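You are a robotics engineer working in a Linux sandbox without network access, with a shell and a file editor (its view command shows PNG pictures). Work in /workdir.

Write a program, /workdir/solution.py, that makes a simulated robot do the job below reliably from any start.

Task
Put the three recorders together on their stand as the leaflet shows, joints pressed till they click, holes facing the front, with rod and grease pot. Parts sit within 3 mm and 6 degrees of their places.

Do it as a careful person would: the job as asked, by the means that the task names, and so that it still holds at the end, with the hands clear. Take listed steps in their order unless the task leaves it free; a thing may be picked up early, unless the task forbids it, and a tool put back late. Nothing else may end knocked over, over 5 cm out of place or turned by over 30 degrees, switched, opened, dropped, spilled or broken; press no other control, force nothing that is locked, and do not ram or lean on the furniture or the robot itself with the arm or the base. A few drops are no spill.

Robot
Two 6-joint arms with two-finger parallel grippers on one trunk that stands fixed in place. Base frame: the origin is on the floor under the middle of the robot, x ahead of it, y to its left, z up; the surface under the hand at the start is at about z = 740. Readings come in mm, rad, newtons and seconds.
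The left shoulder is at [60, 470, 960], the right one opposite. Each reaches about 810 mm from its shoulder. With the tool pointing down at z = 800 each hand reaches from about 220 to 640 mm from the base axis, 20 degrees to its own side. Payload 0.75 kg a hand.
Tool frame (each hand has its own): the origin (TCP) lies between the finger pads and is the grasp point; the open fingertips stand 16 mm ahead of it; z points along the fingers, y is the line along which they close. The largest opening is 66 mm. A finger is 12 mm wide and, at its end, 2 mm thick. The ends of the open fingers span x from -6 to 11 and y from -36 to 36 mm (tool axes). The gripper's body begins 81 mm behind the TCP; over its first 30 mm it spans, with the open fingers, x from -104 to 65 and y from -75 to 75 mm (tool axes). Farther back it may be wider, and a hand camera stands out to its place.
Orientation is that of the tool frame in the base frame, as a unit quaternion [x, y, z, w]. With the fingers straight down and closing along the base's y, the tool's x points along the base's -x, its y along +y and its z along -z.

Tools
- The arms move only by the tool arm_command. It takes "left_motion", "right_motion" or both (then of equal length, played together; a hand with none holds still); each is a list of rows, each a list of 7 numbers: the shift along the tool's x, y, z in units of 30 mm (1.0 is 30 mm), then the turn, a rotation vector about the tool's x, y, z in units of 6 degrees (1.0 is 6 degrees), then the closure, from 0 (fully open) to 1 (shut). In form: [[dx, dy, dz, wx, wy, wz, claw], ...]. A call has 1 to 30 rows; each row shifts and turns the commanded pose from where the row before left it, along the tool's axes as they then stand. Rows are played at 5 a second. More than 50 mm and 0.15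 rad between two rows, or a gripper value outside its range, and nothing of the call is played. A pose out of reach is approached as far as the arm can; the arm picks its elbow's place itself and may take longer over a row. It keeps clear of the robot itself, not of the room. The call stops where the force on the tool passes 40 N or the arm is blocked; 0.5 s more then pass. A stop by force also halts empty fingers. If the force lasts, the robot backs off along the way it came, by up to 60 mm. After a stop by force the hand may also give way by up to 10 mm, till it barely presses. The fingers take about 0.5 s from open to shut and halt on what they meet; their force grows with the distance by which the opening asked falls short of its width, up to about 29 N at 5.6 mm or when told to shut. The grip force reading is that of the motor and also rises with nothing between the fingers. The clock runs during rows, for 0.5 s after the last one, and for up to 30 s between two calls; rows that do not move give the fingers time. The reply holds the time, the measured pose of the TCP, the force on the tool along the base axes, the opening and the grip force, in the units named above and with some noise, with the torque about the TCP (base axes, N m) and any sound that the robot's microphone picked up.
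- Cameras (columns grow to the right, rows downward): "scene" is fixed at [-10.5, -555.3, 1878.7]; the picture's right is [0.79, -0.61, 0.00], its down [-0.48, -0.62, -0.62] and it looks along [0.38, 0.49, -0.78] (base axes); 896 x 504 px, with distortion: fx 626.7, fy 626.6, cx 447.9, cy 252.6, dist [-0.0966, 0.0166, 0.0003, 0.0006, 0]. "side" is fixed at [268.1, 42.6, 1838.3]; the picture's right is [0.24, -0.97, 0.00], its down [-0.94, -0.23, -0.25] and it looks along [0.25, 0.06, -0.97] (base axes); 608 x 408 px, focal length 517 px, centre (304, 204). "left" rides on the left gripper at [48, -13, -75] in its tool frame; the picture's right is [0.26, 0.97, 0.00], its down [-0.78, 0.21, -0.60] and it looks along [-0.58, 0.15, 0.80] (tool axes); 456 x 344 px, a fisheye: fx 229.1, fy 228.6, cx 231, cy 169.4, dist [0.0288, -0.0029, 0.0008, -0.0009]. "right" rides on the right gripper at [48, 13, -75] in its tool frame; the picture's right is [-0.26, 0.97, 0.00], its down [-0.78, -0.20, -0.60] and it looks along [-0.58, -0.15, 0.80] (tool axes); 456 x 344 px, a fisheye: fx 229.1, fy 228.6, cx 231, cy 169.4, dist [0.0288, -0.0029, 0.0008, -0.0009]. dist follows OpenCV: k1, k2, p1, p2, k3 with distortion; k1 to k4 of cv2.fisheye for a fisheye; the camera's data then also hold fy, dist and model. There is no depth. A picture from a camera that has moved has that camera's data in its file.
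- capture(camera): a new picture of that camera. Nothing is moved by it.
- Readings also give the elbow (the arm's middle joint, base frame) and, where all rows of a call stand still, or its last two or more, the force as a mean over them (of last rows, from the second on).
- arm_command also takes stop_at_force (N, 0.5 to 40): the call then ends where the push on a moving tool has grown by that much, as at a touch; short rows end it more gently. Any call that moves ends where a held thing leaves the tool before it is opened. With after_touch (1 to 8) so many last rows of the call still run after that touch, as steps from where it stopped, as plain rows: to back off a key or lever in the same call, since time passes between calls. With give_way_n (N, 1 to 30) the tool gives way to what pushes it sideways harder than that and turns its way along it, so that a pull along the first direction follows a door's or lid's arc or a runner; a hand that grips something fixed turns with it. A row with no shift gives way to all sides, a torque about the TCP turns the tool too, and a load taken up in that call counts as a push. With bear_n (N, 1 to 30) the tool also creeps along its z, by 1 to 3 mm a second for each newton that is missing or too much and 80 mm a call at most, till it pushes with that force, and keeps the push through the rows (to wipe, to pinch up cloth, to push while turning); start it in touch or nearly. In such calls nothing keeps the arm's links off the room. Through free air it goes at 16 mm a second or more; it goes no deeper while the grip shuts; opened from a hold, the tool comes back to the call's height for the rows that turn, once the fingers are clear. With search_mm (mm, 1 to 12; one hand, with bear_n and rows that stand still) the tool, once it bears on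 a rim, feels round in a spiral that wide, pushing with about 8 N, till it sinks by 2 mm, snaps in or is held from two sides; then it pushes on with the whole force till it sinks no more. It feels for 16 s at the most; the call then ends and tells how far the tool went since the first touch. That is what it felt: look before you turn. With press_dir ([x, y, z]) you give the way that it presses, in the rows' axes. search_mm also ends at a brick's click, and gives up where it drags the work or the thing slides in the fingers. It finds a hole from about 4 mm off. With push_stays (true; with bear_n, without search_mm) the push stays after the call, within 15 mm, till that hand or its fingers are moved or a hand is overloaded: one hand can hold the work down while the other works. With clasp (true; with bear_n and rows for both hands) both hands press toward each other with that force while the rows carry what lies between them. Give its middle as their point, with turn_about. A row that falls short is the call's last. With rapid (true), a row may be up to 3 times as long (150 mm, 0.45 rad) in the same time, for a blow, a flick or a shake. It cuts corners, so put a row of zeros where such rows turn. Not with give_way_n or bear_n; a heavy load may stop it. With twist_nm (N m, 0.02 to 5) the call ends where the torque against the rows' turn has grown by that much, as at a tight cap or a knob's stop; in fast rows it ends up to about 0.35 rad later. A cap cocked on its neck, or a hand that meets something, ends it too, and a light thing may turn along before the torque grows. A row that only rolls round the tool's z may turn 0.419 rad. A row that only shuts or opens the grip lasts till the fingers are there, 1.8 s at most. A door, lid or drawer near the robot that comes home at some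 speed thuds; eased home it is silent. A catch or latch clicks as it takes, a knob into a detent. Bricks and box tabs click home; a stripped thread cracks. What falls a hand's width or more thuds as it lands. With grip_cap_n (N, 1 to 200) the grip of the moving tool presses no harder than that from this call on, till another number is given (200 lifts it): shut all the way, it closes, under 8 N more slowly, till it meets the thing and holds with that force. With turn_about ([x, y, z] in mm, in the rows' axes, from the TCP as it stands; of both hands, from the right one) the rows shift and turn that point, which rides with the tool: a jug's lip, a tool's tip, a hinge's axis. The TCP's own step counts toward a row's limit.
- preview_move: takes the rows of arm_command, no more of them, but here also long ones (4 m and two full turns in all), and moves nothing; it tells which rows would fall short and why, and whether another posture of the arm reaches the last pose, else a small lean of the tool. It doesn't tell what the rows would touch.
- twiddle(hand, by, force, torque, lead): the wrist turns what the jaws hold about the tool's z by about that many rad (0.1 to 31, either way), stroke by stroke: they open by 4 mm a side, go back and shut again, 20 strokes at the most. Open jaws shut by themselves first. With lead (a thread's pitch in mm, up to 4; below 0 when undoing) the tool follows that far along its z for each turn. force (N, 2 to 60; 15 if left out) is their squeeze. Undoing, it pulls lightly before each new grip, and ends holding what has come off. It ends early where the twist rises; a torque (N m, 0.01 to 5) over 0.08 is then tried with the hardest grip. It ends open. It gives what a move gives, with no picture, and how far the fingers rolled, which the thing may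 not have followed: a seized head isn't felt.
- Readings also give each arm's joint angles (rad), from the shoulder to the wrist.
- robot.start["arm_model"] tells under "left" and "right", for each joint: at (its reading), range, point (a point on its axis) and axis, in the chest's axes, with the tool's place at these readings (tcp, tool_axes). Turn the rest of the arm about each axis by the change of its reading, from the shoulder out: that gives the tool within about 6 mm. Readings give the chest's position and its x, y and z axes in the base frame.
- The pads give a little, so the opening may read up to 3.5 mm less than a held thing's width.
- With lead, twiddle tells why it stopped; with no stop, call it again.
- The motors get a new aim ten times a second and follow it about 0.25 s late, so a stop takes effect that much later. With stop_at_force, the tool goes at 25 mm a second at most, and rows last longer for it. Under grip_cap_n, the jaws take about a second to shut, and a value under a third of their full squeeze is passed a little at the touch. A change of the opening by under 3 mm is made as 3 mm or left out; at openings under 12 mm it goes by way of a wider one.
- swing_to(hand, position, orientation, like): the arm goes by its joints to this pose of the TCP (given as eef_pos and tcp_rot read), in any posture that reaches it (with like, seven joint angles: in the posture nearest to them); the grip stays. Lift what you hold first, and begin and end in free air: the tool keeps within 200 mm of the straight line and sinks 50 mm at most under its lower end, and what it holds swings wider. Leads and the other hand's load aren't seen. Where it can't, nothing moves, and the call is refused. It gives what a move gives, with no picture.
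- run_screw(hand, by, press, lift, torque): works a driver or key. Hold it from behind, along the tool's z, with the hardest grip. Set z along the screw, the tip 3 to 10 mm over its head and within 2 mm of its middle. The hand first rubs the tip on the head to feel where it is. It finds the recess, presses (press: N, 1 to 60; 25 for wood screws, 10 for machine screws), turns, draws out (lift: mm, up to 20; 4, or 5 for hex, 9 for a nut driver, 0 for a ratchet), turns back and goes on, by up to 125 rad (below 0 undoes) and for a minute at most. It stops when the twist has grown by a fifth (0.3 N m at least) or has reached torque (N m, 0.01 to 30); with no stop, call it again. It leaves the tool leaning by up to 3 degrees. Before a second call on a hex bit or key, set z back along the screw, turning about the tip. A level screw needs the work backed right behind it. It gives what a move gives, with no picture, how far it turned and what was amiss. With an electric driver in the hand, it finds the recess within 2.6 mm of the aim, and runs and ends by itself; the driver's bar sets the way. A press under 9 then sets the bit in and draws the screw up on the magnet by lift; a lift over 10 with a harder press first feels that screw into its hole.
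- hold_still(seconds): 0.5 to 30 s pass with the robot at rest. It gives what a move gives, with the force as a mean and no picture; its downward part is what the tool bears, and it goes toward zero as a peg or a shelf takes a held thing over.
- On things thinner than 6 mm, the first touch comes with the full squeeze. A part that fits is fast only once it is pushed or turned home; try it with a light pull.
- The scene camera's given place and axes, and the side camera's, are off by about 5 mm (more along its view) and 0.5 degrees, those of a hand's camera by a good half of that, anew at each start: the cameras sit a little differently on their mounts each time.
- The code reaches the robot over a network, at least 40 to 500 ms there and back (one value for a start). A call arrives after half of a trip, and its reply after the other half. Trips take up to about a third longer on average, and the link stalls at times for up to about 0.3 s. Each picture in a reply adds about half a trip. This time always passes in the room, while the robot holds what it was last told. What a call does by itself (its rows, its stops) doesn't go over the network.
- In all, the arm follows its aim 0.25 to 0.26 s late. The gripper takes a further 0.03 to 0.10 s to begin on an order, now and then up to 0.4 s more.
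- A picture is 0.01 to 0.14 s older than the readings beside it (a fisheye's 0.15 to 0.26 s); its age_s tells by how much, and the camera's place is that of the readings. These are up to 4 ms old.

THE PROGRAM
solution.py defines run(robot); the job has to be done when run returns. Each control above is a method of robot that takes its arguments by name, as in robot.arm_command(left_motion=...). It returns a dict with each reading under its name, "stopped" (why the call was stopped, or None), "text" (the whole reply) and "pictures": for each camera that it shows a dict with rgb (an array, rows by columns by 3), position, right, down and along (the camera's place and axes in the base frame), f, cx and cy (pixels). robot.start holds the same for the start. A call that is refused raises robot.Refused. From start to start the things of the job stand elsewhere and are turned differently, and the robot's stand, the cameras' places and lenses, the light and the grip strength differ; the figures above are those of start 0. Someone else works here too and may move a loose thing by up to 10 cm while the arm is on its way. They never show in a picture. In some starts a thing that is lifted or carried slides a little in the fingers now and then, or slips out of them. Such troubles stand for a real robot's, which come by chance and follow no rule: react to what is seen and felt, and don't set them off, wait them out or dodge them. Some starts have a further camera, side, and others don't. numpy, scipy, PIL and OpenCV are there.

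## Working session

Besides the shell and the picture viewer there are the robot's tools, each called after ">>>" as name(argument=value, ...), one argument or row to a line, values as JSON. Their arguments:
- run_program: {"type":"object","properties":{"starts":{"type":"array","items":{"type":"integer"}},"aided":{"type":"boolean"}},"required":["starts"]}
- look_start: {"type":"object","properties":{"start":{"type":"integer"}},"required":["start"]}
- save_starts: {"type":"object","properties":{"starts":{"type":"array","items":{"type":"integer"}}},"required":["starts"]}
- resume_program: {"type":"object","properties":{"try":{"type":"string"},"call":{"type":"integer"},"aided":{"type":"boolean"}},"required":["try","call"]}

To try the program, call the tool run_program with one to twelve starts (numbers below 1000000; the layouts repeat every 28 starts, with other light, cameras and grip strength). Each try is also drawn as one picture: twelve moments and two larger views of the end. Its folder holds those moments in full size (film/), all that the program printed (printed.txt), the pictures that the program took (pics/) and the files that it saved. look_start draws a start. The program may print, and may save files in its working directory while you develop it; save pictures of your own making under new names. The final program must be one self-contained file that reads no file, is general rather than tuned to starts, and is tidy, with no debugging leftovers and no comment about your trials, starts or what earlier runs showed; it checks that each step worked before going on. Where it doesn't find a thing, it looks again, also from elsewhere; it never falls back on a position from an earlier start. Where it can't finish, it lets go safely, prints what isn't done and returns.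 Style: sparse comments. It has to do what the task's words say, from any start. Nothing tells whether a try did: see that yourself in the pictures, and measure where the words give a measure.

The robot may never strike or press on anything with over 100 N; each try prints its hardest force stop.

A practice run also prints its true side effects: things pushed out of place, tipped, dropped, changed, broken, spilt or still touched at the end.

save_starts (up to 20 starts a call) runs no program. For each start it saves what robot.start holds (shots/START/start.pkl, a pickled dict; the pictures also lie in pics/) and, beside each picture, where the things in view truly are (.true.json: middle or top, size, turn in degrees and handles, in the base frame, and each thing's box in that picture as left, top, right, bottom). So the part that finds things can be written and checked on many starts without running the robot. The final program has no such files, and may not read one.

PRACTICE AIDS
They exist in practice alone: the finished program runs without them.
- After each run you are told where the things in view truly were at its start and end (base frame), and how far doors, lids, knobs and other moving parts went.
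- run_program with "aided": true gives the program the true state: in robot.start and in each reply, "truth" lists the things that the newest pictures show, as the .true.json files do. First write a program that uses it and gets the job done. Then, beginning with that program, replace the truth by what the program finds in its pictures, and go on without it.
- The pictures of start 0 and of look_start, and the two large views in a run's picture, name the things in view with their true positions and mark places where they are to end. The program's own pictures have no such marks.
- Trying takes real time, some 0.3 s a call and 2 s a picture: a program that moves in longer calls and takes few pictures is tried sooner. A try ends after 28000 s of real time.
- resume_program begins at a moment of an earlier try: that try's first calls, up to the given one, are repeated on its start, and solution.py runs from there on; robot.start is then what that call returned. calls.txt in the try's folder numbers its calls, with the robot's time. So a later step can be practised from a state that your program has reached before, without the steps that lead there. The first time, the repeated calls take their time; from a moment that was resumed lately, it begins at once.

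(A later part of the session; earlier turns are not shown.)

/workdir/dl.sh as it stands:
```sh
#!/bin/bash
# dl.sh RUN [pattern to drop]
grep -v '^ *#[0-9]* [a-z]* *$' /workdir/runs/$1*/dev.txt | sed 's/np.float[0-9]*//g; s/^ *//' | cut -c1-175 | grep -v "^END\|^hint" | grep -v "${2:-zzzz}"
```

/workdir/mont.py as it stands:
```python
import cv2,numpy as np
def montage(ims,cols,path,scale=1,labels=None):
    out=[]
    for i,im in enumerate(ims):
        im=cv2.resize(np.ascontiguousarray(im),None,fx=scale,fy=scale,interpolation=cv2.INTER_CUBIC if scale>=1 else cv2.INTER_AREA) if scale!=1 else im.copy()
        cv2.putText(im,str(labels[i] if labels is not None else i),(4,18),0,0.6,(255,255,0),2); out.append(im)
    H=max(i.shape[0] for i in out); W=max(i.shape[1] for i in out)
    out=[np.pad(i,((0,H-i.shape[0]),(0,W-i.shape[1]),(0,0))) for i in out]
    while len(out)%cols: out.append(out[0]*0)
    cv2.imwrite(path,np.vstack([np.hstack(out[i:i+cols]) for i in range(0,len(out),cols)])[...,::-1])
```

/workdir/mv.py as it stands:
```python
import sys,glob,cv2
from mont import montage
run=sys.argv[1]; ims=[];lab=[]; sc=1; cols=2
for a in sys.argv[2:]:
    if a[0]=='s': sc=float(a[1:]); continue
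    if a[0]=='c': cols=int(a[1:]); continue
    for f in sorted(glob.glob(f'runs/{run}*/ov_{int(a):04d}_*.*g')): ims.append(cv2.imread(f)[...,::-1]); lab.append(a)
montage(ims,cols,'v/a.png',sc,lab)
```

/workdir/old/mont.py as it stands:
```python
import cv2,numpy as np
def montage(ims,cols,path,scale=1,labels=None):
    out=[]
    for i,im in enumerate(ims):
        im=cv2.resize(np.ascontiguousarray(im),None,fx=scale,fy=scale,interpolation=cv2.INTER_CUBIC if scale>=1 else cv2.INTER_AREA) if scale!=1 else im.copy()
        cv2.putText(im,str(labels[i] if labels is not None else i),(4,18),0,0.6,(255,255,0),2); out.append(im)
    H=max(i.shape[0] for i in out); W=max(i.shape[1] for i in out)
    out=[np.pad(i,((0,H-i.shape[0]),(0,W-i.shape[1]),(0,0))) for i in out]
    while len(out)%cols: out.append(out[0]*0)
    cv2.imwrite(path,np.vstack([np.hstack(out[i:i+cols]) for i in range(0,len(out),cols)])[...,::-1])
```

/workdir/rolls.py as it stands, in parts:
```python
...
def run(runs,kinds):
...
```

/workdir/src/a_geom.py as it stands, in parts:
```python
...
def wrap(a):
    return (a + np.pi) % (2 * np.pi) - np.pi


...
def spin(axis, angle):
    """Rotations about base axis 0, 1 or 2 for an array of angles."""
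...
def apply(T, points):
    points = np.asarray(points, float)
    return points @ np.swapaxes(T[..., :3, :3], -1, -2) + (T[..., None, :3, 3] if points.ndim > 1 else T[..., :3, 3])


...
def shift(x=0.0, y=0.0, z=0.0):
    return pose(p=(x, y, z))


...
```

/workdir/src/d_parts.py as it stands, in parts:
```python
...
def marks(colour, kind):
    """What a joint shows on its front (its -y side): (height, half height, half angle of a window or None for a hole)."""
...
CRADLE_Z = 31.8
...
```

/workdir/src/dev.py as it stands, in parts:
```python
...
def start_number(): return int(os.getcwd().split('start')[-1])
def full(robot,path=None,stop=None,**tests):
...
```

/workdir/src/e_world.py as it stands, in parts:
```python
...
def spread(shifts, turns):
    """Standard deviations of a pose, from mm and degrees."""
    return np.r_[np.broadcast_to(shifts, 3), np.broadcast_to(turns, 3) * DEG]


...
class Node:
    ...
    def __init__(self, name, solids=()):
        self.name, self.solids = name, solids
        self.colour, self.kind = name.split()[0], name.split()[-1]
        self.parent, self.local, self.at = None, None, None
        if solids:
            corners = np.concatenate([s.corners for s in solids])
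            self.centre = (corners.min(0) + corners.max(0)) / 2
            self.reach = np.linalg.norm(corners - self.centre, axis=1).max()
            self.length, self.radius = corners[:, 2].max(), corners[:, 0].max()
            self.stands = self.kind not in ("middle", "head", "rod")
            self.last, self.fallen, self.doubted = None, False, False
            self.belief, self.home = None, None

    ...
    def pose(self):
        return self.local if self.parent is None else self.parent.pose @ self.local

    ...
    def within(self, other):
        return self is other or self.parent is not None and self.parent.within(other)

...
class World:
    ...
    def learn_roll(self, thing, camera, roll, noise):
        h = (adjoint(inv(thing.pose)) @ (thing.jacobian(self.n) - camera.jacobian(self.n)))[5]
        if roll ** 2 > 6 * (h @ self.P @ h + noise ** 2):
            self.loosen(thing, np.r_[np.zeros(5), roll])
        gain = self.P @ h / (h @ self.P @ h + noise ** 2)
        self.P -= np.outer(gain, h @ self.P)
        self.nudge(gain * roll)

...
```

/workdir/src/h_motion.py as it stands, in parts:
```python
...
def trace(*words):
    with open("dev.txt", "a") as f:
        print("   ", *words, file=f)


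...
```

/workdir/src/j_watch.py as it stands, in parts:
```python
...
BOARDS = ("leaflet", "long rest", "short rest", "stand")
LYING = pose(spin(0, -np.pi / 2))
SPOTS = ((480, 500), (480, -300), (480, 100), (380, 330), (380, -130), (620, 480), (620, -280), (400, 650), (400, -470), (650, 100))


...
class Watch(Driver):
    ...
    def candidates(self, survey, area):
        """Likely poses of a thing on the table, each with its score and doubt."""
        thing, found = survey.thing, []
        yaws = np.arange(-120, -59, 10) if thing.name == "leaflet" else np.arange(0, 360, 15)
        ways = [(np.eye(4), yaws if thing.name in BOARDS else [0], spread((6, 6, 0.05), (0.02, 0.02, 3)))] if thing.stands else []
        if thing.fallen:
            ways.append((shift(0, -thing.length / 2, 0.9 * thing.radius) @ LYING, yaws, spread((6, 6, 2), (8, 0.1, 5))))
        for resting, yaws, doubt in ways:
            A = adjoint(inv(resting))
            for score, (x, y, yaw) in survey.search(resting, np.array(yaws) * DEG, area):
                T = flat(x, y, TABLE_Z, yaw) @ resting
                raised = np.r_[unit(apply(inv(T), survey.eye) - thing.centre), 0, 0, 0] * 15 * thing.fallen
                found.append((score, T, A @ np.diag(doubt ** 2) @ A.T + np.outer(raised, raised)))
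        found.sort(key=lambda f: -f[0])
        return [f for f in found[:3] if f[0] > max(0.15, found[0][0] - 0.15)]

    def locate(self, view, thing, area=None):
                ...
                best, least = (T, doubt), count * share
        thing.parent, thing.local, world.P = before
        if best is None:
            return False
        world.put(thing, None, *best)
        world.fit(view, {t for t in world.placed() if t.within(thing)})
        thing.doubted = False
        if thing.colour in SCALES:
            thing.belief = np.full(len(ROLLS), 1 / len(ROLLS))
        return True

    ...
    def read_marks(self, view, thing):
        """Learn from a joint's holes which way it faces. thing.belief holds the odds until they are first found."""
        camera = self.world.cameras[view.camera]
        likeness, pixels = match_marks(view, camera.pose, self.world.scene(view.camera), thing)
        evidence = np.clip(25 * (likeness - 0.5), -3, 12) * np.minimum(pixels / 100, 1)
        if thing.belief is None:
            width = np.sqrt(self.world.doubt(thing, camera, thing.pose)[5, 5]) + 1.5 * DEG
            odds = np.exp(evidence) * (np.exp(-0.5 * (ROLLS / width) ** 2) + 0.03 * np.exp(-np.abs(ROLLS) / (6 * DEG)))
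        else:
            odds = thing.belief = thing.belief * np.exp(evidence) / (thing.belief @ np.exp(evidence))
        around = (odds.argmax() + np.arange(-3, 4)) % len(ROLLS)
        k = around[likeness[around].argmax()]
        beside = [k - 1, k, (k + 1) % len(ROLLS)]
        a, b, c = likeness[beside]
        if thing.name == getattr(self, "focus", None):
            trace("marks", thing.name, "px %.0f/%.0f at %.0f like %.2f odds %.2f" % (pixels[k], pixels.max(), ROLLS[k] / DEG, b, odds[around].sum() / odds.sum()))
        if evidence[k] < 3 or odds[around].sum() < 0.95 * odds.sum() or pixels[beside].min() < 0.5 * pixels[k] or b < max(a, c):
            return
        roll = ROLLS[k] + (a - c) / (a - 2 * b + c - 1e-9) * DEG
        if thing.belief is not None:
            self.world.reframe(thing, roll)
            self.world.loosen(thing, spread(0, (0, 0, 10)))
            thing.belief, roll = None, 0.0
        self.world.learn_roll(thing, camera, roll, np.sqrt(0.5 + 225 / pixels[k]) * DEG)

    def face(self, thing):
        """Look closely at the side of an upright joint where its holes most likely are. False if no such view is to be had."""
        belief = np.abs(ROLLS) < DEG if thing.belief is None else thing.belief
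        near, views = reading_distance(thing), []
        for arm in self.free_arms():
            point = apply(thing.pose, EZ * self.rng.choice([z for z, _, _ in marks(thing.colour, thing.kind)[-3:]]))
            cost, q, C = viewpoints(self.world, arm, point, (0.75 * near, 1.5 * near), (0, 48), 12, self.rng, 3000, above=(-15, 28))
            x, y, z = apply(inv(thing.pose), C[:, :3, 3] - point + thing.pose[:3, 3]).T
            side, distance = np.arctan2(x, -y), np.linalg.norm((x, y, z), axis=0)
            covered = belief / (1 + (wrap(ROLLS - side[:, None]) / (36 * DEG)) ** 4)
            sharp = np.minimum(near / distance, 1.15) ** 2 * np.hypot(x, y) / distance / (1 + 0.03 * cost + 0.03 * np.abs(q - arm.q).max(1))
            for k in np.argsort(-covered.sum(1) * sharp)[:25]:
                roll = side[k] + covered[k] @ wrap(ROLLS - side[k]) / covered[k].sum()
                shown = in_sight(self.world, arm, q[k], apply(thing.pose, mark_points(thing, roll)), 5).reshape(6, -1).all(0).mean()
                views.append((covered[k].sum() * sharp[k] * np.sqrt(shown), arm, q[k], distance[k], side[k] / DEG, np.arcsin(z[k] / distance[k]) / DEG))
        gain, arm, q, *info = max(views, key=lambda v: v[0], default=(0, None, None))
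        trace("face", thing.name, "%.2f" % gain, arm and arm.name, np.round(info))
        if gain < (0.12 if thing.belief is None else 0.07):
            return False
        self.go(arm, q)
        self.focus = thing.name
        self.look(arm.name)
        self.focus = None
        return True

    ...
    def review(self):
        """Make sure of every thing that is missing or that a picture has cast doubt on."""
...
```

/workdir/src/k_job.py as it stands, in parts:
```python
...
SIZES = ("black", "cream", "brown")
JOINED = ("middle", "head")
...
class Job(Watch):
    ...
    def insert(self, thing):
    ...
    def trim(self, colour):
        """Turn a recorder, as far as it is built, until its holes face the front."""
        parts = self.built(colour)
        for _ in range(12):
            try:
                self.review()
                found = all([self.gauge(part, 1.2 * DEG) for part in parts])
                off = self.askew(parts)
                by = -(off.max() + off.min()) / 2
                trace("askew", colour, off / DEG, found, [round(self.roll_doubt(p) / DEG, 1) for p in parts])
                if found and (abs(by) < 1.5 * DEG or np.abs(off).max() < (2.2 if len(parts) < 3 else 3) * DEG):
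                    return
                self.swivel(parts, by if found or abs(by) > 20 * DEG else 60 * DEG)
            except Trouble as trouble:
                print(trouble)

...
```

```bash
cd /workdir; cat rolls.py; cat unw.py; ls runs/*/looks.pkl; ./dl.sh 019_start3 | awk '/DROP black head/{f=1} /took black head/{if(f) exit} f' | cut -c1-120 | head -70
```

```text
from unw import *
import glob
class Th: pass
def run(runs,kinds):
  for r in runs:
    for L in looks(r):
      if L['camera'] not in HANDS: continue
      for n in L['seen']:
        if n.split()[-1] not in kinds: continue
        t=Node(n,SH[n]); t.local=L['poses'][n]; tr=L['truth'].get(n)
        if tr is None: continue
        if abs(t.local[2,2])>0.98: t.local=t.local@turn(2,tr['yaw']*DEG-yaw_of(t.local))
        elif n in L['held']: continue
        v=View(L['camera'],L['picture']); t0=time.time()
        like,px=match_marks(v,L['C'],scene_of(L),t)
        if px.max()>0: yield r,L,t,like,px,time.time()-t0
if __name__=='__main__':
  res={}
  for r,L,t,like,px,dt in run(sum([sorted(glob.glob('runs/'+a+'*')) for a in sys.argv[2:]],[]),sys.argv[1].split(',')):
    near=abs(ROLLS)<7*DEG; far=(abs(ROLLS)>14*DEG)&(px>0)
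    e=apply(inv(t.pose),L['C'][:3,3])
    k=np.flatnonzero(near)[like[near].argmax()]; a,b,c=like[k-1:k+2]
    err=(ROLLS[k]/DEG+(a-c)/(a-2*b+c-1e-9)) if px[k-1:k+2].min()>0 else np.nan
    res.setdefault(t.name,[]).append('%s#%d az%4.0f px%4.0f true %.2f err %4.1f | px%4.0f other %.2f'%(r[5:].replace('_start',':'),L['n'],np.degrees(np.arctan2(e[0],-e[1])),px[90],b,err,px.max(),like[far].max() if far.any() else 0))
  for n,l in sorted(res.items()):
    print(n); print('\n'.join('   '.join(l[i:i+2]) for i in range(0,min(len(l),int(30)),2)))
import sys; sys.path.insert(0,'src')
from dev import *
SH=shapes()
def scene_of(L):
    sc=[(SH[n],T) for n,T in L['poses'].items()]
    parts=[PLATFORM]
    for h in HANDS: parts+=[FINGERS[1],FINGERS[-1]]+([] if h==L['camera'] else [PALM,FOREARM,UPPER_ARM])
    return sc+list(zip(parts,L['robot']))
def unwrap(L,name,mm=0.25,span=75):
    v=View(L['camera'],L['picture']); T=L['poses'][name]; s=SH[name][0]; C=L['C']
    first,last=np.argmin(s.z+1e-2*(s.r==0)-1e-3*s.r),np.argmax(s.z)+1
    z=np.arange(1,s.z.max()-1,mm); r=np.interp(z,s.z[first:last],s.r[first:last])
    a=(np.arange(-span,span,1.0)-90)*DEG
    P=apply(T,(heading(a)[None]*r[:,None,None]+z[:,None,None]*EZ).reshape(-1,3))
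    px=v.project(C,P); d=cast(scene_of(L),C[:3,3],unit(P-C[:3,3]))[0]
    ok=(d>np.linalg.norm(P-C[:3,3],axis=1)-1)&v.inside(px,1)
    e=apply(inv(T),C[:3,3])
    return sample(v.rgb,px.reshape(len(z),-1,2)),ok.reshape(len(z),-1),z,e
def stretch(im,ok):
    lo,hi=np.percentile(im[ok],[1,95]); return (np.clip((im-lo)/(hi-lo+1e-6)*200+20,0,255)*ok[...,None]).astype(np.uint8),lo,hi
runs/014_start1/looks.pkl
runs/014_start9/looks.pkl
runs/015_start1/looks.pkl
runs/015_start2/looks.pkl
runs/015_start21/looks.pkl
runs/015_start7/looks.pkl
runs/016_start0/looks.pkl
runs/016_start1/looks.pkl
runs/017_start1/looks.pkl
runs/017_start13/looks.pkl
runs/018_start13/looks.pkl
runs/019_start3/looks.pkl
runs/019_start4/looks.pkl
DROP black head [553. 352. 815.]
!! the black head slipped out of the left hand
locate left black head 0.17 [508.16 346.07] -91 68 0.93 was -1.00 0
locate left black head 0.17 [596.05 345.33] 90 67 0.85 was -1.00 63
ways l 2.0 l 31.9 r inf r inf r inf
```

```bash
cd /workdir; cat > hr.py <<'E'
from rolls import *
rows=[]
for r,L,t,like,px,dt in run(sorted(glob.glob('runs/01[6-9]*')),['head']):
    if r.endswith('017_start13') and L['n']>500: continue
    if r.endswith('019_start3') and abs(t.pose[2,2])<0.9 and L['n']>630: continue
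    near=abs(ROLLS)<11*DEG
    e=apply(inv(t.pose),L['C'][:3,3]); z=marks(t.colour,'head')[0][0]
    k=np.flatnonzero(near)[like[near].argmax()]; a,b,c=like[k-1:k+2]
    if px[k-1:k+2].min()<=100: continue
    rows.append((r,L['n'],t.name,np.degrees(np.arctan2(e[0],-e[1])),np.degrees(np.arctan2(e[2]-z,np.hypot(e[0],e[1]))),np.linalg.norm(e-z*EZ),px[k],b,ROLLS[k]/DEG+(a-c)/(a-2*b+c-1e-9),abs(t.pose[2,2])>0.9,t.name in L['held'],t.pose))
pickle.dump(rows,open('hr.pkl','wb'))
for x in sorted(rows,key=lambda x:(x[2],x[3])): print('%s#%d %s az %4.0f el %4.0f d %3.0f px %4.0f like %.2f err %5.1f up %d held %d'%x[:11])
E
export OMP_NUM_THREADS=1 OPENBLAS_NUM_THREADS=1; python3 hr.py | sed 's/runs\///; s/ head//' | awk '$8<200'
```

```text
017_start1#726 black az  -33 el  -47 d 199 px  190 like 0.64 err   1.6 up 1 held 0
019_start3#765 black az  -28 el  -54 d 190 px  200 like 0.43 err  -2.8 up 1 held 0
017_start1#723 black az  -22 el   25 d 137 px  587 like 0.94 err   2.0 up 1 held 0
017_start13#486 black az  -11 el  -10 d  88 px 1675 like 0.93 err  -0.8 up 1 held 1
018_start13#486 black az  -10 el  -10 d  87 px 1728 like 0.93 err  -2.0 up 1 held 1
017_start1#642 black az   -9 el   -8 d 124 px  849 like 0.89 err   0.6 up 0 held 0
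017_start1#645 black az   -8 el  -11 d 116 px  968 like 0.88 err   0.0 up 0 held 0
018_start13#476 black az   -8 el  -12 d 124 px  844 like 0.96 err   0.1 up 0 held 0
017_start13#475 black az   -6 el  -12 d 124 px  851 like 0.95 err  -1.1 up 0 held 0
018_start13#508 black az   -5 el  -14 d 134 px  718 like 0.93 err  -0.7 up 1 held 0
017_start13#473 black az   -4 el  -12 d 133 px  741 like 0.95 err  -0.4 up 0 held 0
018_start13#473 black az   -4 el  -11 d 132 px  750 like 0.95 err  -0.4 up 0 held 0
017_start1#681 black az   -3 el  -14 d 126 px  819 like 0.92 err   0.1 up 1 held 0
017_start1#655 black az   -2 el  -28 d  93 px 1361 like 0.86 err  -0.4 up 1 held 1
016_start0#579 black az    1 el  -37 d 148 px  492 like 0.77 err   0.6 up 1 held 0
019_start3#720 black az    1 el  -52 d 183 px  248 like 0.56 err  -2.4 up 1 held 0
016_start0#559 black az    5 el  -49 d 115 px  664 like 0.58 err   1.4 up 1 held 1
016_start0#549 black az    6 el  -38 d 143 px  512 like 0.96 err  -1.1 up 0 held 0
016_start0#547 black az    6 el  -37 d 148 px  483 like 0.96 err  -1.7 up 0 held 0
019_start3#621 black az    8 el  -39 d 127 px  638 like 0.93 err  -0.6 up 0 held 0
019_start3#624 black az    9 el  -39 d 121 px  711 like 0.93 err   0.1 up 0 held 0
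019_start3#718 black az   12 el  -38 d 130 px  608 like 0.76 err  -1.0 up 1 held 0
019_start3#679 black az   17 el  -49 d  89 px 1068 like 0.59 err  -2.0 up 1 held 1
019_start3#693 black az   17 el  -49 d  89 px 1058 like 0.65 err  -3.4 up 1 held 1
016_start0#581 black az   17 el  -53 d 192 px  210 like 0.56 err  -1.0 up 1 held 0
019_start3#691 black az   26 el   47 d 156 px  335 like 0.91 err   0.3 up 1 held 1
016_start0#561 black az   27 el   39 d 165 px  342 like 0.92 err   0.3 up 1 held 1
016_start0#643 black az   31 el   49 d 184 px  227 like 0.92 err   2.0 up 1 held 0
016_start0#641 black az   33 el   49 d 179 px  234 like 0.92 err   2.6 up 1 held 0
019_start3#825 black az   35 el   -9 d 185 px  322 like 0.91 err   1.0 up 1 held 0
016_start0#21 brown az  -34 el  -15 d 194 px  864 like 0.93 err  -0.5 up 0 held 0
019_start3#23 brown az  -31 el  -22 d 197 px  842 like 0.90 err  -0.7 up 0 held 0
017_start1#22 brown az  -24 el   -2 d 199 px  932 like 0.86 err   0.6 up 0 held 0
017_start1#795 brown az  -17 el    7 d 111 px 3088 like 0.87 err   0.9 up 1 held 0
016_start1#20 brown az  -14 el  -28 d 199 px  877 like 0.95 err   0.8 up 0 held 0
017_start1#731 brown az   -8 el  -27 d 129 px 2144 like 0.93 err  -0.4 up 0 held 0
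017_start1#729 brown az   -6 el  -25 d 133 px 2059 like 0.93 err  -0.1 up 0 held 0
019_start3#892 brown az   -4 el    9 d 110 px 3290 like 0.90 err   1.1 up 1 held 0
017_start1#766 brown az   -1 el  -33 d 144 px 1656 like 0.66 err  -0.2 up 1 held 0
019_start3#809 brown az    3 el    9 d 164 px 1486 like 0.94 err   1.1 up 1 held 1
016_start0#665 brown az    4 el  -26 d 136 px 1965 like 0.84 err  -1.1 up 1 held 0
016_start0#626 brown az    6 el  -30 d 129 px 2124 like 0.87 err  -0.2 up 0 held 0
016_start0#623 brown az    6 el  -26 d 133 px 2070 like 0.93 err  -0.0 up 0 held 0
016_start0#636 brown az    9 el  -40 d  98 px 3244 like 0.53 err   6.0 up 1 held 1
016_start0#686 brown az   20 el   20 d 102 px 3451 like 0.87 err   0.5 up 1 held 0
019_start3#888 cream az  -35 el  -16 d 167 px  605 like 0.92 err  -1.5 up 1 held 0
017_start13#475 cream az  -33 el  -11 d 147 px  814 like 0.96 err   0.0 up 0 held 0
018_start13#483 cream az  -31 el   -7 d 152 px  778 like 0.96 err   0.5 up 0 held 0
017_start13#483 cream az  -31 el   -7 d 153 px  769 like 0.96 err   0.3 up 0 held 0
018_start13#473 cream az  -29 el  -11 d 152 px  803 like 0.96 err   0.1 up 0 held 0
017_start13#473 cream az  -29 el  -11 d 152 px  796 like 0.96 err   0.0 up 0 held 0
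019_start3#628 cream az  -27 el  -32 d 131 px  925 like 0.96 err   1.7 up 0 held 0
017_start1#689 cream az    6 el   -1 d 111 px 1718 like 0.92 err   0.0 up 0 held 0
017_start1#723 cream az    6 el   -4 d 113 px 1663 like 0.95 err   0.2 up 1 held 0
016_start0#585 cream az    6 el  -24 d 132 px 1103 like 0.96 err   0.5 up 0 held 0
016_start0#588 cream az    6 el  -27 d 126 px 1185 like 0.97 err  -0.2 up 0 held 0
016_start0#618 cream az    6 el  -25 d 132 px 1093 like 0.95 err   0.3 up 1 held 0
017_start1#691 cream az    7 el   -3 d 105 px 1892 like 0.93 err   0.5 up 0 held 0
019_start3#763 cream az    8 el  -39 d 134 px  912 like 0.91 err  -0.7 up 1 held 0
016_start0#598 cream az   10 el  -39 d  94 px 1874 like 0.86 err   1.3 up 1 held 1
019_start3#738 cream az   12 el  -51 d  89 px 1623 like 0.84 err  -0.2 up 1 held 1
017_start1#748 cream az   25 el   24 d 193 px  476 like 0.95 err  -0.6 up 1 held 0
019_start3#862 cream az   27 el   39 d 149 px  668 like 0.93 err  -0.2 up 1 held 0
019_start3#247 cream az   34 el   -9 d 190 px  496 like 0.95 err   1.2 up 0 held 0
```

```bash
cd /workdir; python3 mv.py 019_start3 858 693 685 854 s0.7 c2
```

```text
(no output)
```

View /workdir/v/a.png

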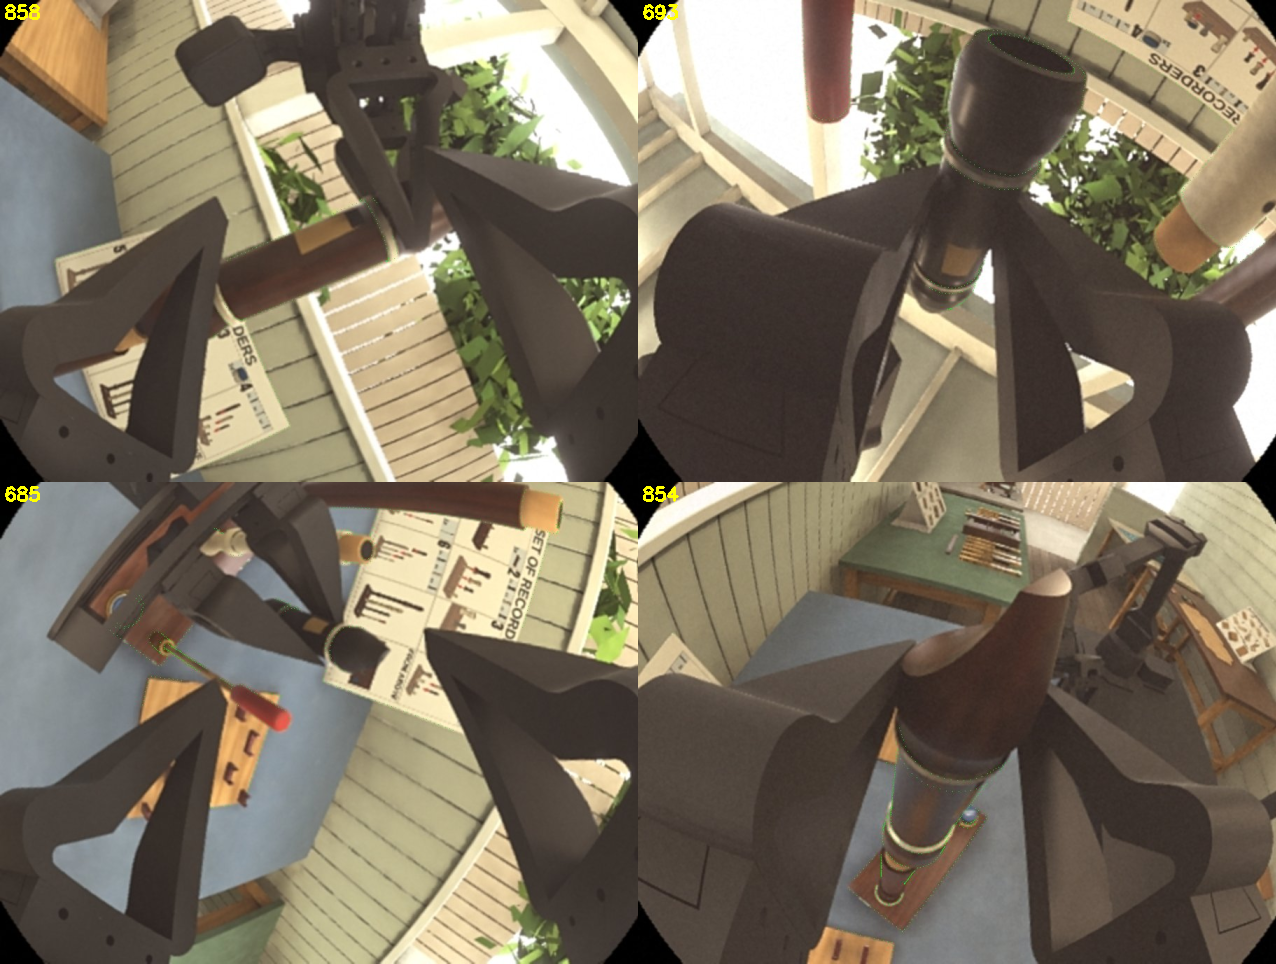

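```bash
cd /workdir; cat > hr.py <<'E'
from rolls import *
rows=[]
for r,L,t,like,px,dt in run(sorted(glob.glob('runs/01[4-9]*')),['foot']):
    if r.endswith('017_start13') and L['n']>500: continue
    if abs(t.pose[2,2])<0.9: continue
    near=abs(ROLLS)<7*DEG; far=(abs(ROLLS)>14*DEG)&(px>40)
    e=apply(inv(t.pose),L['C'][:3,3]); z=marks(t.colour,'foot')[0][0]
    k=np.flatnonzero(near)[like[near].argmax()]
    rows.append((r,L['n'],t.colour,np.degrees(np.arctan2(e[0],-e[1])),np.degrees(np.arctan2(e[2]-z,np.hypot(e[0],e[1]))),np.linalg.norm(e-z*EZ),px[near].min(),like[k],ROLLS[k]/DEG,like[far].max() if far.any() else 0,px.max()))
pickle.dump(rows,open('hr.pkl','wb'))
for c in SIZES:
  print(c)
  for lo,hi in ((30,60),(60,100),(100,150),(150,220),(220,2000)):
    tr=np.array([x[7] for x in rows if x[2]==c and lo<=x[6]<hi]); fa=np.array([x[9] for x in rows if x[2]==c and lo<=x[10]<hi and x[9]>0])
    print('  px',lo,hi,'true n',len(tr),np.percentile(tr,[0,10,25,50,90]) if len(tr) else '','false max n',len(fa),np.percentile(fa,[50,90,100]) if len(fa) else '')
for x in rows:
    if x[6]>90 and x[7]<0.55 or x[9]>0.55: print('%s#%d %s az %4.0f el %4.0f d %3.0f px %4.0f like %.2f err %5.1f other %.2f %d'%x)
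E
export OMP_NUM_THREADS=1 OPENBLAS_NUM_THREADS=1; python3 hr.py | sed 's/runs\///; s/ head//'
```

```text
black
  px 30 60 true n 8 [0.12 0.13 0.18 0.24 0.54] false max n 11 [0.47 0.52 0.53]
  px 60 100 true n 25 [0.03 0.38 0.5  0.57 0.78] false max n 61 [0.46 0.61 0.7 ]
  px 100 150 true n 24 [0.55 0.57 0.66 0.7  0.81] false max n 48 [0.47 0.56 0.63]
  px 150 220 true n 6 [0.79 0.8  0.8  0.83 0.88] false max n 21 [0.45 0.53 0.64]
  px 220 2000 true n 7 [0.71 0.75 0.78 0.82 0.86] false max n 30 [0.4  0.54 0.68]
cream
  px 30 60 true n 11 [0.94 0.95 0.96 0.96 0.98] false max n 27 [0.4  0.6  0.69]
  px 60 100 true n 6 [0.92 0.92 0.93 0.95 0.98] false max n 49 [0.43 0.53 0.73]
  px 100 150 true n 15 [0.84 0.85 0.88 0.92 0.95] false max n 18 [0.4  0.59 0.62]
  px 150 220 true n 26 [0.51 0.77 0.82 0.84 0.9 ] false max n 30 [0.39 0.58 0.69]
  px 220 2000 true n 10 [0.71 0.74 0.75 0.78 0.8 ] false max n 16 [0.43 0.49 0.65]
brown
  px 30 60 true n 12 [0.2  0.37 0.48 0.65 0.88] false max n 27 [0.39 0.57 0.66]
  px 60 100 true n 7 [0.71 0.75 0.79 0.82 0.89] false max n 37 [0.44 0.56 0.62]
  px 100 150 true n 6 [0.62 0.67 0.73 0.78 0.9 ] false max n 22 [0.39 0.53 0.62]
  px 150 220 true n 7 [0.66 0.67 0.71 0.82 0.85] false max n 18 [0.36 0.44 0.5 ]
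  px 220 2000 true n 28 [0.51 0.72 0.78 0.81 0.88] false max n 91 [0.35 0.46 0.57]
015_start1#32 black az  -34 el   33 d 117 px   91 like 0.36 err   6.0 other 0.57 119
015_start21#48 brown az -109 el   56 d 226 px    0 like 0.00 err  -6.0 other 0.62 62
016_start0#168 cream az  -10 el   -4 d 129 px  160 like 0.89 err   0.0 other 0.61 166
016_start0#221 cream az   59 el   21 d 252 px    0 like 0.00 err  -6.0 other 0.56 58
016_start0#253 cream az   12 el   48 d 170 px    0 like 0.00 err  -6.0 other 0.57 71
016_start0#303 black az   25 el   44 d 106 px  103 like 0.73 err   0.0 other 0.56 122
016_start0#363 brown az   89 el    6 d 265 px    0 like 0.00 err  -6.0 other 0.59 83
016_start0#521 cream az  -13 el    3 d 148 px  136 like 0.92 err  -2.0 other 0.62 144
016_start0#525 black az   11 el   18 d 176 px   71 like 0.57 err   2.0 other 0.70 73
016_start0#530 cream az -125 el   17 d 203 px    0 like 0.00 err  -6.0 other 0.70 78
016_start0#683 cream az  -26 el    9 d 156 px  111 like 0.93 err   2.0 other 0.59 131
016_start1#38 black az  -58 el   43 d  92 px    0 like 0.60 err  -2.0 other 0.64 163
016_start1#73 brown az -138 el   37 d 305 px    0 like 0.00 err  -6.0 other 0.61 51
016_start1#87 brown az -117 el   31 d 128 px    0 like 0.00 err  -6.0 other 0.57 241
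016_start1#175 black az  130 el   62 d 102 px    0 like 0.00 err  -6.0 other 0.63 88
016_start1#197 black az  146 el   61 d 102 px    0 like 0.00 err  -6.0 other 0.69 88
017_start1#75 black az   -2 el   44 d 133 px   91 like 0.61 err   2.0 other 0.56 91
017_start1#100 brown az -151 el   36 d 244 px    0 like 0.00 err  -6.0 other 0.57 77
017_start1#135 black az  -17 el   24 d  86 px  213 like 0.89 err   0.0 other 0.68 229
017_start1#153 black az  -86 el   62 d  86 px    0 like 0.00 err  -6.0 other 0.56 119
017_start1#155 black az  -87 el   62 d  86 px    0 like 0.00 err  -6.0 other 0.59 118
017_start1#201 cream az  -15 el    4 d 126 px  162 like 0.51 err   0.0 other 0.69 172
017_start1#205 cream az    8 el   -2 d 128 px  164 like 0.55 err   0.0 other 0.39 168
017_start1#209 black az  -35 el   34 d 178 px   48 like 0.19 err   4.0 other 0.63 62
017_start1#214 black az   29 el   32 d 175 px   53 like 0.27 err  -2.0 other 0.63 65
017_start1#379 black az    4 el   51 d 111 px   98 like 0.54 err   2.0 other 0.58 99
017_start1#428 cream az    7 el   23 d 184 px   88 like 0.98 err   0.0 other 0.60 90
017_start1#626 brown az   68 el    8 d 345 px    0 like 0.00 err  -6.0 other 0.62 58
017_start1#626 cream az   62 el   14 d 286 px    0 like 0.00 err  -6.0 other 0.56 48
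017_start13#69 black az  126 el   19 d  88 px    0 like 0.00 err  -6.0 other 0.61 230
017_start13#112 cream az    8 el   10 d 116 px  194 like 0.81 err   0.0 other 0.58 199
017_start13#127 black az  159 el   35 d 176 px    0 like 0.00 err  -6.0 other 0.61 63
017_start13#201 black az   70 el   36 d 132 px    0 like 0.00 err  -6.0 other 0.63 103
017_start13#266 cream az -141 el   34 d 148 px    0 like 0.00 err  -6.0 other 0.56 120
017_start13#356 brown az   84 el   44 d 250 px    0 like 0.00 err  -6.0 other 0.66 52
017_start13#359 black az  -15 el    7 d 129 px  126 like 0.71 err   0.0 other 0.58 134
017_start13#401 cream az -139 el   46 d 202 px    0 like 0.00 err  -6.0 other 0.59 57
017_start13#401 brown az -170 el   48 d 160 px    0 like 0.00 err  -6.0 other 0.62 124
017_start13#418 cream az  -28 el   17 d 162 px   98 like 0.92 err  -2.0 other 0.60 118
017_start13#422 cream az  -35 el   46 d 226 px   36 like 0.96 err   0.0 other 0.57 47
017_start13#444 cream az   82 el   26 d 270 px    0 like 0.00 err  -6.0 other 0.62 47
017_start13#491 brown az -177 el   56 d 184 px    0 like 0.00 err  -6.0 other 0.58 76
019_start3#23 cream az  135 el   34 d 232 px    0 like 0.00 err  -6.0 other 0.66 53
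019_start3#71 black az   82 el   24 d  99 px    0 like 0.00 err  -6.0 other 0.61 178
019_start3#76 black az   67 el   41 d 126 px    0 like 0.00 err  -6.0 other 0.56 106
019_start3#141 black az  130 el   19 d 156 px    0 like 0.00 err  -6.0 other 0.61 90
019_start3#183 cream az   -6 el  -18 d 131 px  152 like 0.87 err   2.0 other 0.56 155
019_start3#236 black az  153 el   41 d 149 px    0 like 0.00 err  -6.0 other 0.59 77
019_start3#282 cream az   98 el    3 d 276 px    0 like 0.00 err  -6.0 other 0.55 53
019_start3#347 cream az  110 el   16 d 217 px    0 like 0.00 err  -6.0 other 0.73 69
019_start3#422 cream az   32 el   36 d 217 px   46 like 0.96 err  -2.0 other 0.56 58
019_start3#602 black az  -35 el   12 d 170 px   61 like 0.69 err   2.0 other 0.66 80
019_start3#656 cream az -116 el   40 d 243 px    0 like 0.00 err  -6.0 other 0.58 45
019_start4#32 cream az  -82 el   24 d 270 px    0 like 0.00 err  -6.0 other 0.69 50
019_start4#52 brown az  103 el   60 d 150 px    0 like 0.00 err  -6.0 other 0.56 103
019_start4#75 black az  -18 el   43 d 126 px   94 like 0.39 err  -4.0 other 0.46 103
019_start4#162 black az  -15 el   57 d 129 px   70 like 0.44 err   0.0 other 0.61 74
019_start4#177 black az  -16 el   54 d 130 px   72 like 0.67 err   0.0 other 0.55 77
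019_start4#280 cream az  -13 el   29 d 107 px  193 like 0.82 err   0.0 other 0.62 205
019_start4#282 cream az   -8 el   31 d  98 px  228 like 0.79 err   0.0 other 0.65 234
019_start4#288 brown az    6 el    4 d 122 px  299 like 0.51 err   0.0 other 0.22 305
```

```bash
cd /workdir; python3 - <<'E'
def rep(a,b,n=1):
    global s
    assert s.count(a)>=1,a
    assert n==0 or s.count(a)==n,(a,s.count(a))
    s=s.replace(a,b)
p='src/j_watch.py'; s=open(p).read()
rep('''            ways.append((shift(0, -thing.length / 2, 0.9 * thing.radius) @ LYING, yaws, spread((6, 6, 2), (8, 0.1, 5))))
''','''            ways += [(shift(0, -thing.length / 2, z) @ LYING, yaws, spread((6, 6, 2), (8, 0.1, 5))) for z in (0.9 * thing.radius, CRADLE_Z)]
''')
rep("* 15 * thing.fallen","* 12 * thing.fallen")
rep('''        evidence = np.clip(25 * (likeness - 0.5), -3, 12) * np.minimum(pixels / 100, 1)
''','''        evidence = np.clip(25 * (likeness - 0.5), -3 * np.minimum(pixels / 180, 1) ** 2, 12) * np.minimum(pixels / 100, 1)
        if thing.belief is None and thing.within(self.stand) and evidence[np.abs(ROLLS) < 25 * DEG].max() < -0.5:
            thing.misses += 1
            trace("MISS", thing.name, thing.misses)
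            if thing.misses > 1:
                thing.belief = ANY_ROLL
''')
rep('''            thing.belief = np.full(len(ROLLS), 1 / len(ROLLS))''','''            thing.belief = ANY_ROLL''')
rep('''        self.world.learn_roll(thing, camera, roll, np.sqrt(0.5 + 225 / pixels[k]) * DEG)''',
'''        thing.misses = 0
        x, y, _ = apply(inv(thing.pose), camera.pose[:3, 3])
        askance = (np.arctan2(x, -y) / (20 * DEG)) ** 2 + (10 * max(0.9 - b, 0)) ** 2 if thing.kind == "head" else 0
        self.world.learn_roll(thing, camera, roll, np.sqrt(0.5 + 225 / pixels[k] + askance) * DEG)''')
rep('''LYING = pose(spin(0, -np.pi / 2))
''','''LYING = pose(spin(0, -np.pi / 2))
ANY_ROLL = np.full(len(ROLLS), 1 / len(ROLLS))
''')
rep('''            covered = belief / (1 + (wrap(ROLLS - side[:, None]) / (36 * DEG)) ** 4)''','''            covered = belief / (1 + (wrap(ROLLS - side[:, None]) / ((28 if thing.kind == "head" else 36) * DEG)) ** 4)''')
rep('''        if gain < (0.12 if thing.belief is None else 0.07):''','''        if gain < (0.07 if thing.belief is not None else 0.35 if thing.parent in self.arms.values() else 0.12):''')
open(p,'w').write(s)
p='src/e_world.py'; s=open(p).read()
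rep("self.belief, self.home = None, None","self.belief, self.misses, self.home = None, 0, None")
open(p,'w').write(s)
p='src/k_job.py'; s=open(p).read()
rep('''        for _ in range(12):
            try:
                self.review()
                found =''','''        for k in range(12):
            try:
                self.review()
                found =''')
rep('''                if found and (abs(by) < 1.5 * DEG or np.abs(off).max() < (2.2 if len(parts) < 3 else 3) * DEG):''',
'''                slack = min(1 + 0.25 * k, 2) * DEG
                if found and (abs(by) < slack or np.abs(off).max() < slack + 1.4 * DEG):''')
open(p,'w').write(s)
E
cat > solution.py <<'E'
import sys; sys.path.insert(0,'/workdir/src')
from dev import *
J=[c+' '+k for c in SIZES for k in JOINED]
def run(robot):
    n=start_number()
    full(robot,**{4:dict(shows=J,weak=J)}.get(n,{}))
E
cd src; python3 -c "import dev"
```

```text
(no output)
```

>>> run_program(
  starts=[4,12,5,17],
  aided=true,
)

```text
start 4: the program ran to its end; ended at 1466 s after 861 calls; force stops 0; side effects: rec sopranino head is still touched; picture: runs/020_start4/film.png
truly, at the start (base frame, mm): recorder stand middle [538.0, 221.0, 783.0], turned 14.0 degrees; brown foot joint middle [434.0, -240.0, 792.0], turned -77.0 degrees; cream foot joint middle [402.0, 479.0, 776.0], turned -149.0 degrees; black foot joint middle [601.0, -223.0, 767.0], turned 65.0 degrees; cleaning rod middle [490.0, -99.0, 772.0], turned -120.0 degrees; cork grease pot middle [531.0, 670.0, 750.0], turned -34.0 degrees; brown middle joint middle [546.0, -4.0, 772.0], turned -120.0 degrees; brown head joint middle [569.0, 516.0, 772.0], turned -71.0 degrees; cream middle joint middle [517.0,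 -52.0, 772.0], turned -120.0 degrees; cream head joint middle [613.0, 388.0, 772.0], turned -71.0 degrees; black middle joint middle [573.0, 44.0, 772.0], turned -120.0 degrees; black head joint middle [592.0, 450.0, 772.0], turned -71.0 degrees; short felted rest middle [591.0, 452.0, 755.0], turned -71.0 degrees; black key middle [471.0, -952.0, 754.0], turned -90.0 degrees; recorder leaflet middle [811.0, 247.0, 873.0], turned -91.0 degrees; long felted rest middle [536.0, -26.0, 756.0], turned -120.0 degrees
truly, at the end (base frame, mm): recorder stand middle [539.0, 221.0, 783.0], turned 14.0 degrees; brown foot joint middle [453.0, 201.0, 816.0], turned 13.0 degrees; cream foot joint middle [523.0, 218.0, 800.0], turned 14.0 degrees; black foot joint middle [583.0, 232.0, 791.0], turned 11.0 degrees; cleaning rod middle [629.0, 271.0, 876.0], turned 16.0 degrees; cork grease pot middle [640.0, 221.0, 774.0], turned -152.0 degrees; brown middle joint middle [453.0, 201.0, 967.0], turned 14.0 degrees; brown head joint middle [569.0, 516.0, 772.0], turned -71.0 degrees; cream middle joint middle [523.0, 218.0, 904.0], turned 13.0 degrees; cream head joint middle [613.0, 389.0, 772.0], turned -71.0 degrees; black middle joint middle [583.0, 232.0, 870.0], turned 14.0 degrees; black head joint middle [175.0, -276.0, 1091.0], turned 146.0 degrees
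the fingers missed the black head
no place to put down the black head
no place to put down the black head
no place to put down the black head
no place to put down the black head
no place to put down the black head
no place to put down the black head
no place to put down the black head
no place to put down the black head
no place to put down the black head
no place to put down the black head
gave up on the black head
no place to put down the black head
Not in place: black head, cream head, brown head

start 12: the program ran to its end; ended at 1601 s after 822 calls; force stops 0; side effects: rec sopranino head is still touched; picture: runs/020_start12/film.png
truly, at the start (base frame, mm): recorder stand middle [558.0, 179.0, 783.0], turned -33.0 degrees; brown foot joint middle [428.0, -304.0, 792.0], turned -83.0 degrees; cream foot joint middle [352.0, 540.0, 776.0], turned -103.0 degrees; black foot joint middle [508.0, -310.0, 767.0], turned -76.0 degrees; cleaning rod middle [585.0, -161.0, 772.0], turned -93.0 degrees; cork grease pot middle [647.0, 431.0, 750.0], turned -20.0 degrees; brown middle joint middle [591.0, -52.0, 772.0], turned -93.0 degrees; brown head joint middle [499.0, 485.0, 772.0], turned -85.0 degrees; cream middle joint middle [588.0, -107.0, 772.0], turned -93.0 degrees; cream head joint middle [511.0, 350.0, 772.0], turned -85.0 degrees; black middle joint middle [594.0, 3.0, 772.0], turned -93.0 degrees; black head joint middle [505.0, 415.0, 772.0], turned -85.0 degrees
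truly, at the end (base frame, mm): recorder stand middle [558.0, 178.0, 783.0], turned -33.0 degrees; brown foot joint middle [484.0, 226.0, 816.0], turned -32.0 degrees; cream foot joint middle [545.0, 187.0, 800.0], turned -33.0 degrees; black foot joint middle [597.0, 154.0, 791.0], turned -10.0 degrees; cleaning rod middle [662.0, 146.0, 876.0], turned -66.0 degrees; cork grease pot middle [628.0, 105.0, 774.0], turned -112.0 degrees; brown middle joint middle [484.0, 226.0, 967.0], turned -33.0 degrees; brown head joint middle [499.0, 485.0, 772.0], turned -85.0 degrees; cream middle joint middle [545.0, 187.0, 904.0], turned -32.0 degrees; cream head joint middle [511.0, 350.0, 772.0], turned -85.0 degrees; black middle joint middle [597.0, 154.0, 870.0], turned -33.0 degrees; black head joint middle [202.0, -227.0, 1093.0], turned -40.0 degrees
the fingers missed the black middle
the fingers missed the black middle
swing_to was refused: it found no way there; nothing moved
the brown middle is not where it was
no place to put down the black head
no place to put down the black head
no place to put down the black head
no place to put down the black head
no place to put down the black head
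no place to put down the black head
no place to put down the black head
no place to put down the black head
no place to put down the black head
no place to put down the black head
no place to put down the black head
gave up on the black head
no place to put down the black head
Not in place: black head, cream head, brown head

start 5: the program ran to its end; ended at 1391 s after 778 calls; force stops 0; side effects: none; picture: runs/020_start5/film.png
truly, at the start (base frame, mm): recorder stand middle [547.0, -33.0, 783.0], turned -165.0 degrees; brown foot joint middle [383.0, -427.0, 792.0], turned -79.0 degrees; cream foot joint middle [402.0, 386.0, 776.0], turned -154.0 degrees; black foot joint middle [651.0, -297.0, 767.0], turned -99.0 degrees; cleaning rod middle [480.0, -347.0, 772.0], turned -93.0 degrees; cork grease pot middle [534.0, 389.0, 750.0], turned 2.0 degrees; brown middle joint middle [485.0, -238.0, 772.0], turned -93.0 degrees; brown head joint middle [555.0, 326.0, 772.0], turned -91.0 degrees; cream middle joint middle [482.0, -293.0, 772.0], turned -93.0 degrees; cream head joint middle [554.0, 191.0, 772.0], turned -91.0 degrees; black middle joint middle [487.0, -183.0, 772.0], turned -93.0 degrees; black head joint middle [554.0, 256.0, 772.0], turned -91.0 degrees; long felted rest middle [487.0, -261.0, 756.0], turned -93.0 degrees; short felted rest middle [554.0, 259.0, 755.0], turned -91.0 degrees
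truly, at the end (base frame, mm): recorder stand middle [548.0, -34.0, 783.0], turned -165.0 degrees; brown foot joint middle [632.0, -10.0, 816.0], turned -168.0 degrees; cream foot joint middle [563.0, -30.0, 800.0], turned -164.0 degrees; black foot joint middle [504.0, -46.0, 791.0], turned -164.0 degrees; cleaning rod middle [460.0, -90.0, 876.0], turned -54.0 degrees; cork grease pot middle [447.0, -37.0, 774.0], turned 61.0 degrees; brown middle joint middle [632.0, -10.0, 966.0], turned -167.0 degrees; brown head joint middle [632.0, -11.0, 1148.0], turned -161.0 degrees; cream middle joint middle [563.0, -30.0, 904.0], turned -164.0 degrees; cream head joint middle [564.0, -30.0, 1029.0], turned -164.0 degrees; black middle joint middle [503.0, -46.0, 870.0], turned -165.0 degrees; black head joint middle [503.0, -46.0, 964.0], turned -164.0 degrees
the pot is not where it was
the stand is not where it was
the fingers missed the black head
All three recorders, the rod and the pot are in place.

start 17: the program ran to its end; ended at 1786 s after 1030 calls; force stops 0; side effects: rec sopranino head is still touched; picture: runs/020_start17/film.png
truly, at the start (base frame, mm): recorder stand middle [486.0, 33.0, 783.0], turned 30.0 degrees; brown foot joint middle [419.0, -462.0, 792.0], turned 57.0 degrees; cream foot joint middle [366.0, 393.0, 776.0], turned -121.0 degrees; black foot joint middle [560.0, -408.0, 767.0], turned 109.0 degrees; cleaning rod middle [591.0, -343.0, 772.0], turned -95.0 degrees; cork grease pot middle [444.0, 443.0, 750.0], turned 70.0 degrees; brown middle joint middle [601.0, -234.0, 772.0], turned -95.0 degrees; brown head joint middle [511.0, 337.0, 772.0], turned -85.0 degrees; cream middle joint middle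 [595.0, -289.0, 772.0], turned -95.0 degrees; cream head joint middle [522.0, 203.0, 772.0], turned -85.0 degrees; black middle joint middle [605.0, -179.0, 772.0], turned -95.0 degrees; black head joint middle [517.0, 268.0, 772.0], turned -85.0 degrees; short felted rest middle [517.0, 270.0, 755.0], turned -85.0 degrees; long felted rest middle [601.0, -258.0, 756.0], turned -95.0 degrees
truly, at the end (base frame, mm): recorder stand middle [486.0, 34.0, 783.0], turned 28.0 degrees; brown foot joint middle [408.0, -8.0, 816.0], turned 26.0 degrees; cream foot joint middle [472.0, 27.0, 800.0], turned 26.0 degrees; black foot joint middle [526.0, 56.0, 791.0], turned 34.0 degrees; cleaning rod middle [565.0, 107.0, 876.0], turned 3.0 degrees; cork grease pot middle [583.0, 60.0, 774.0], turned 50.0 degrees; brown middle joint middle [409.0, -8.0, 967.0], turned 28.0 degrees; brown head joint middle [514.0, 336.0, 772.0], turned -83.0 degrees; cream middle joint middle [471.0, 27.0, 904.0], turned 28.0 degrees; cream head joint middle [530.0, 202.0, 772.0], turned -83.0 degrees; black middle joint middle [525.0, 56.0, 870.0], turned 29.0 degrees; black head joint middle [197.0, -222.0, 1087.0], turned 146.0 degrees
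the cream foot did not go in
the stand is not where it was
the stand is not where it was
the stand is not where it was
the fingers missed the black head
the black head is not where it was
the fingers missed the black head
the fingers missed the black head
the fingers missed the black head
the fingers missed the black head
the fingers missed the black head
the fingers missed the black head
gave up on the black head
no place to put down the black head
Not in place: black head, cream head, brown head
```

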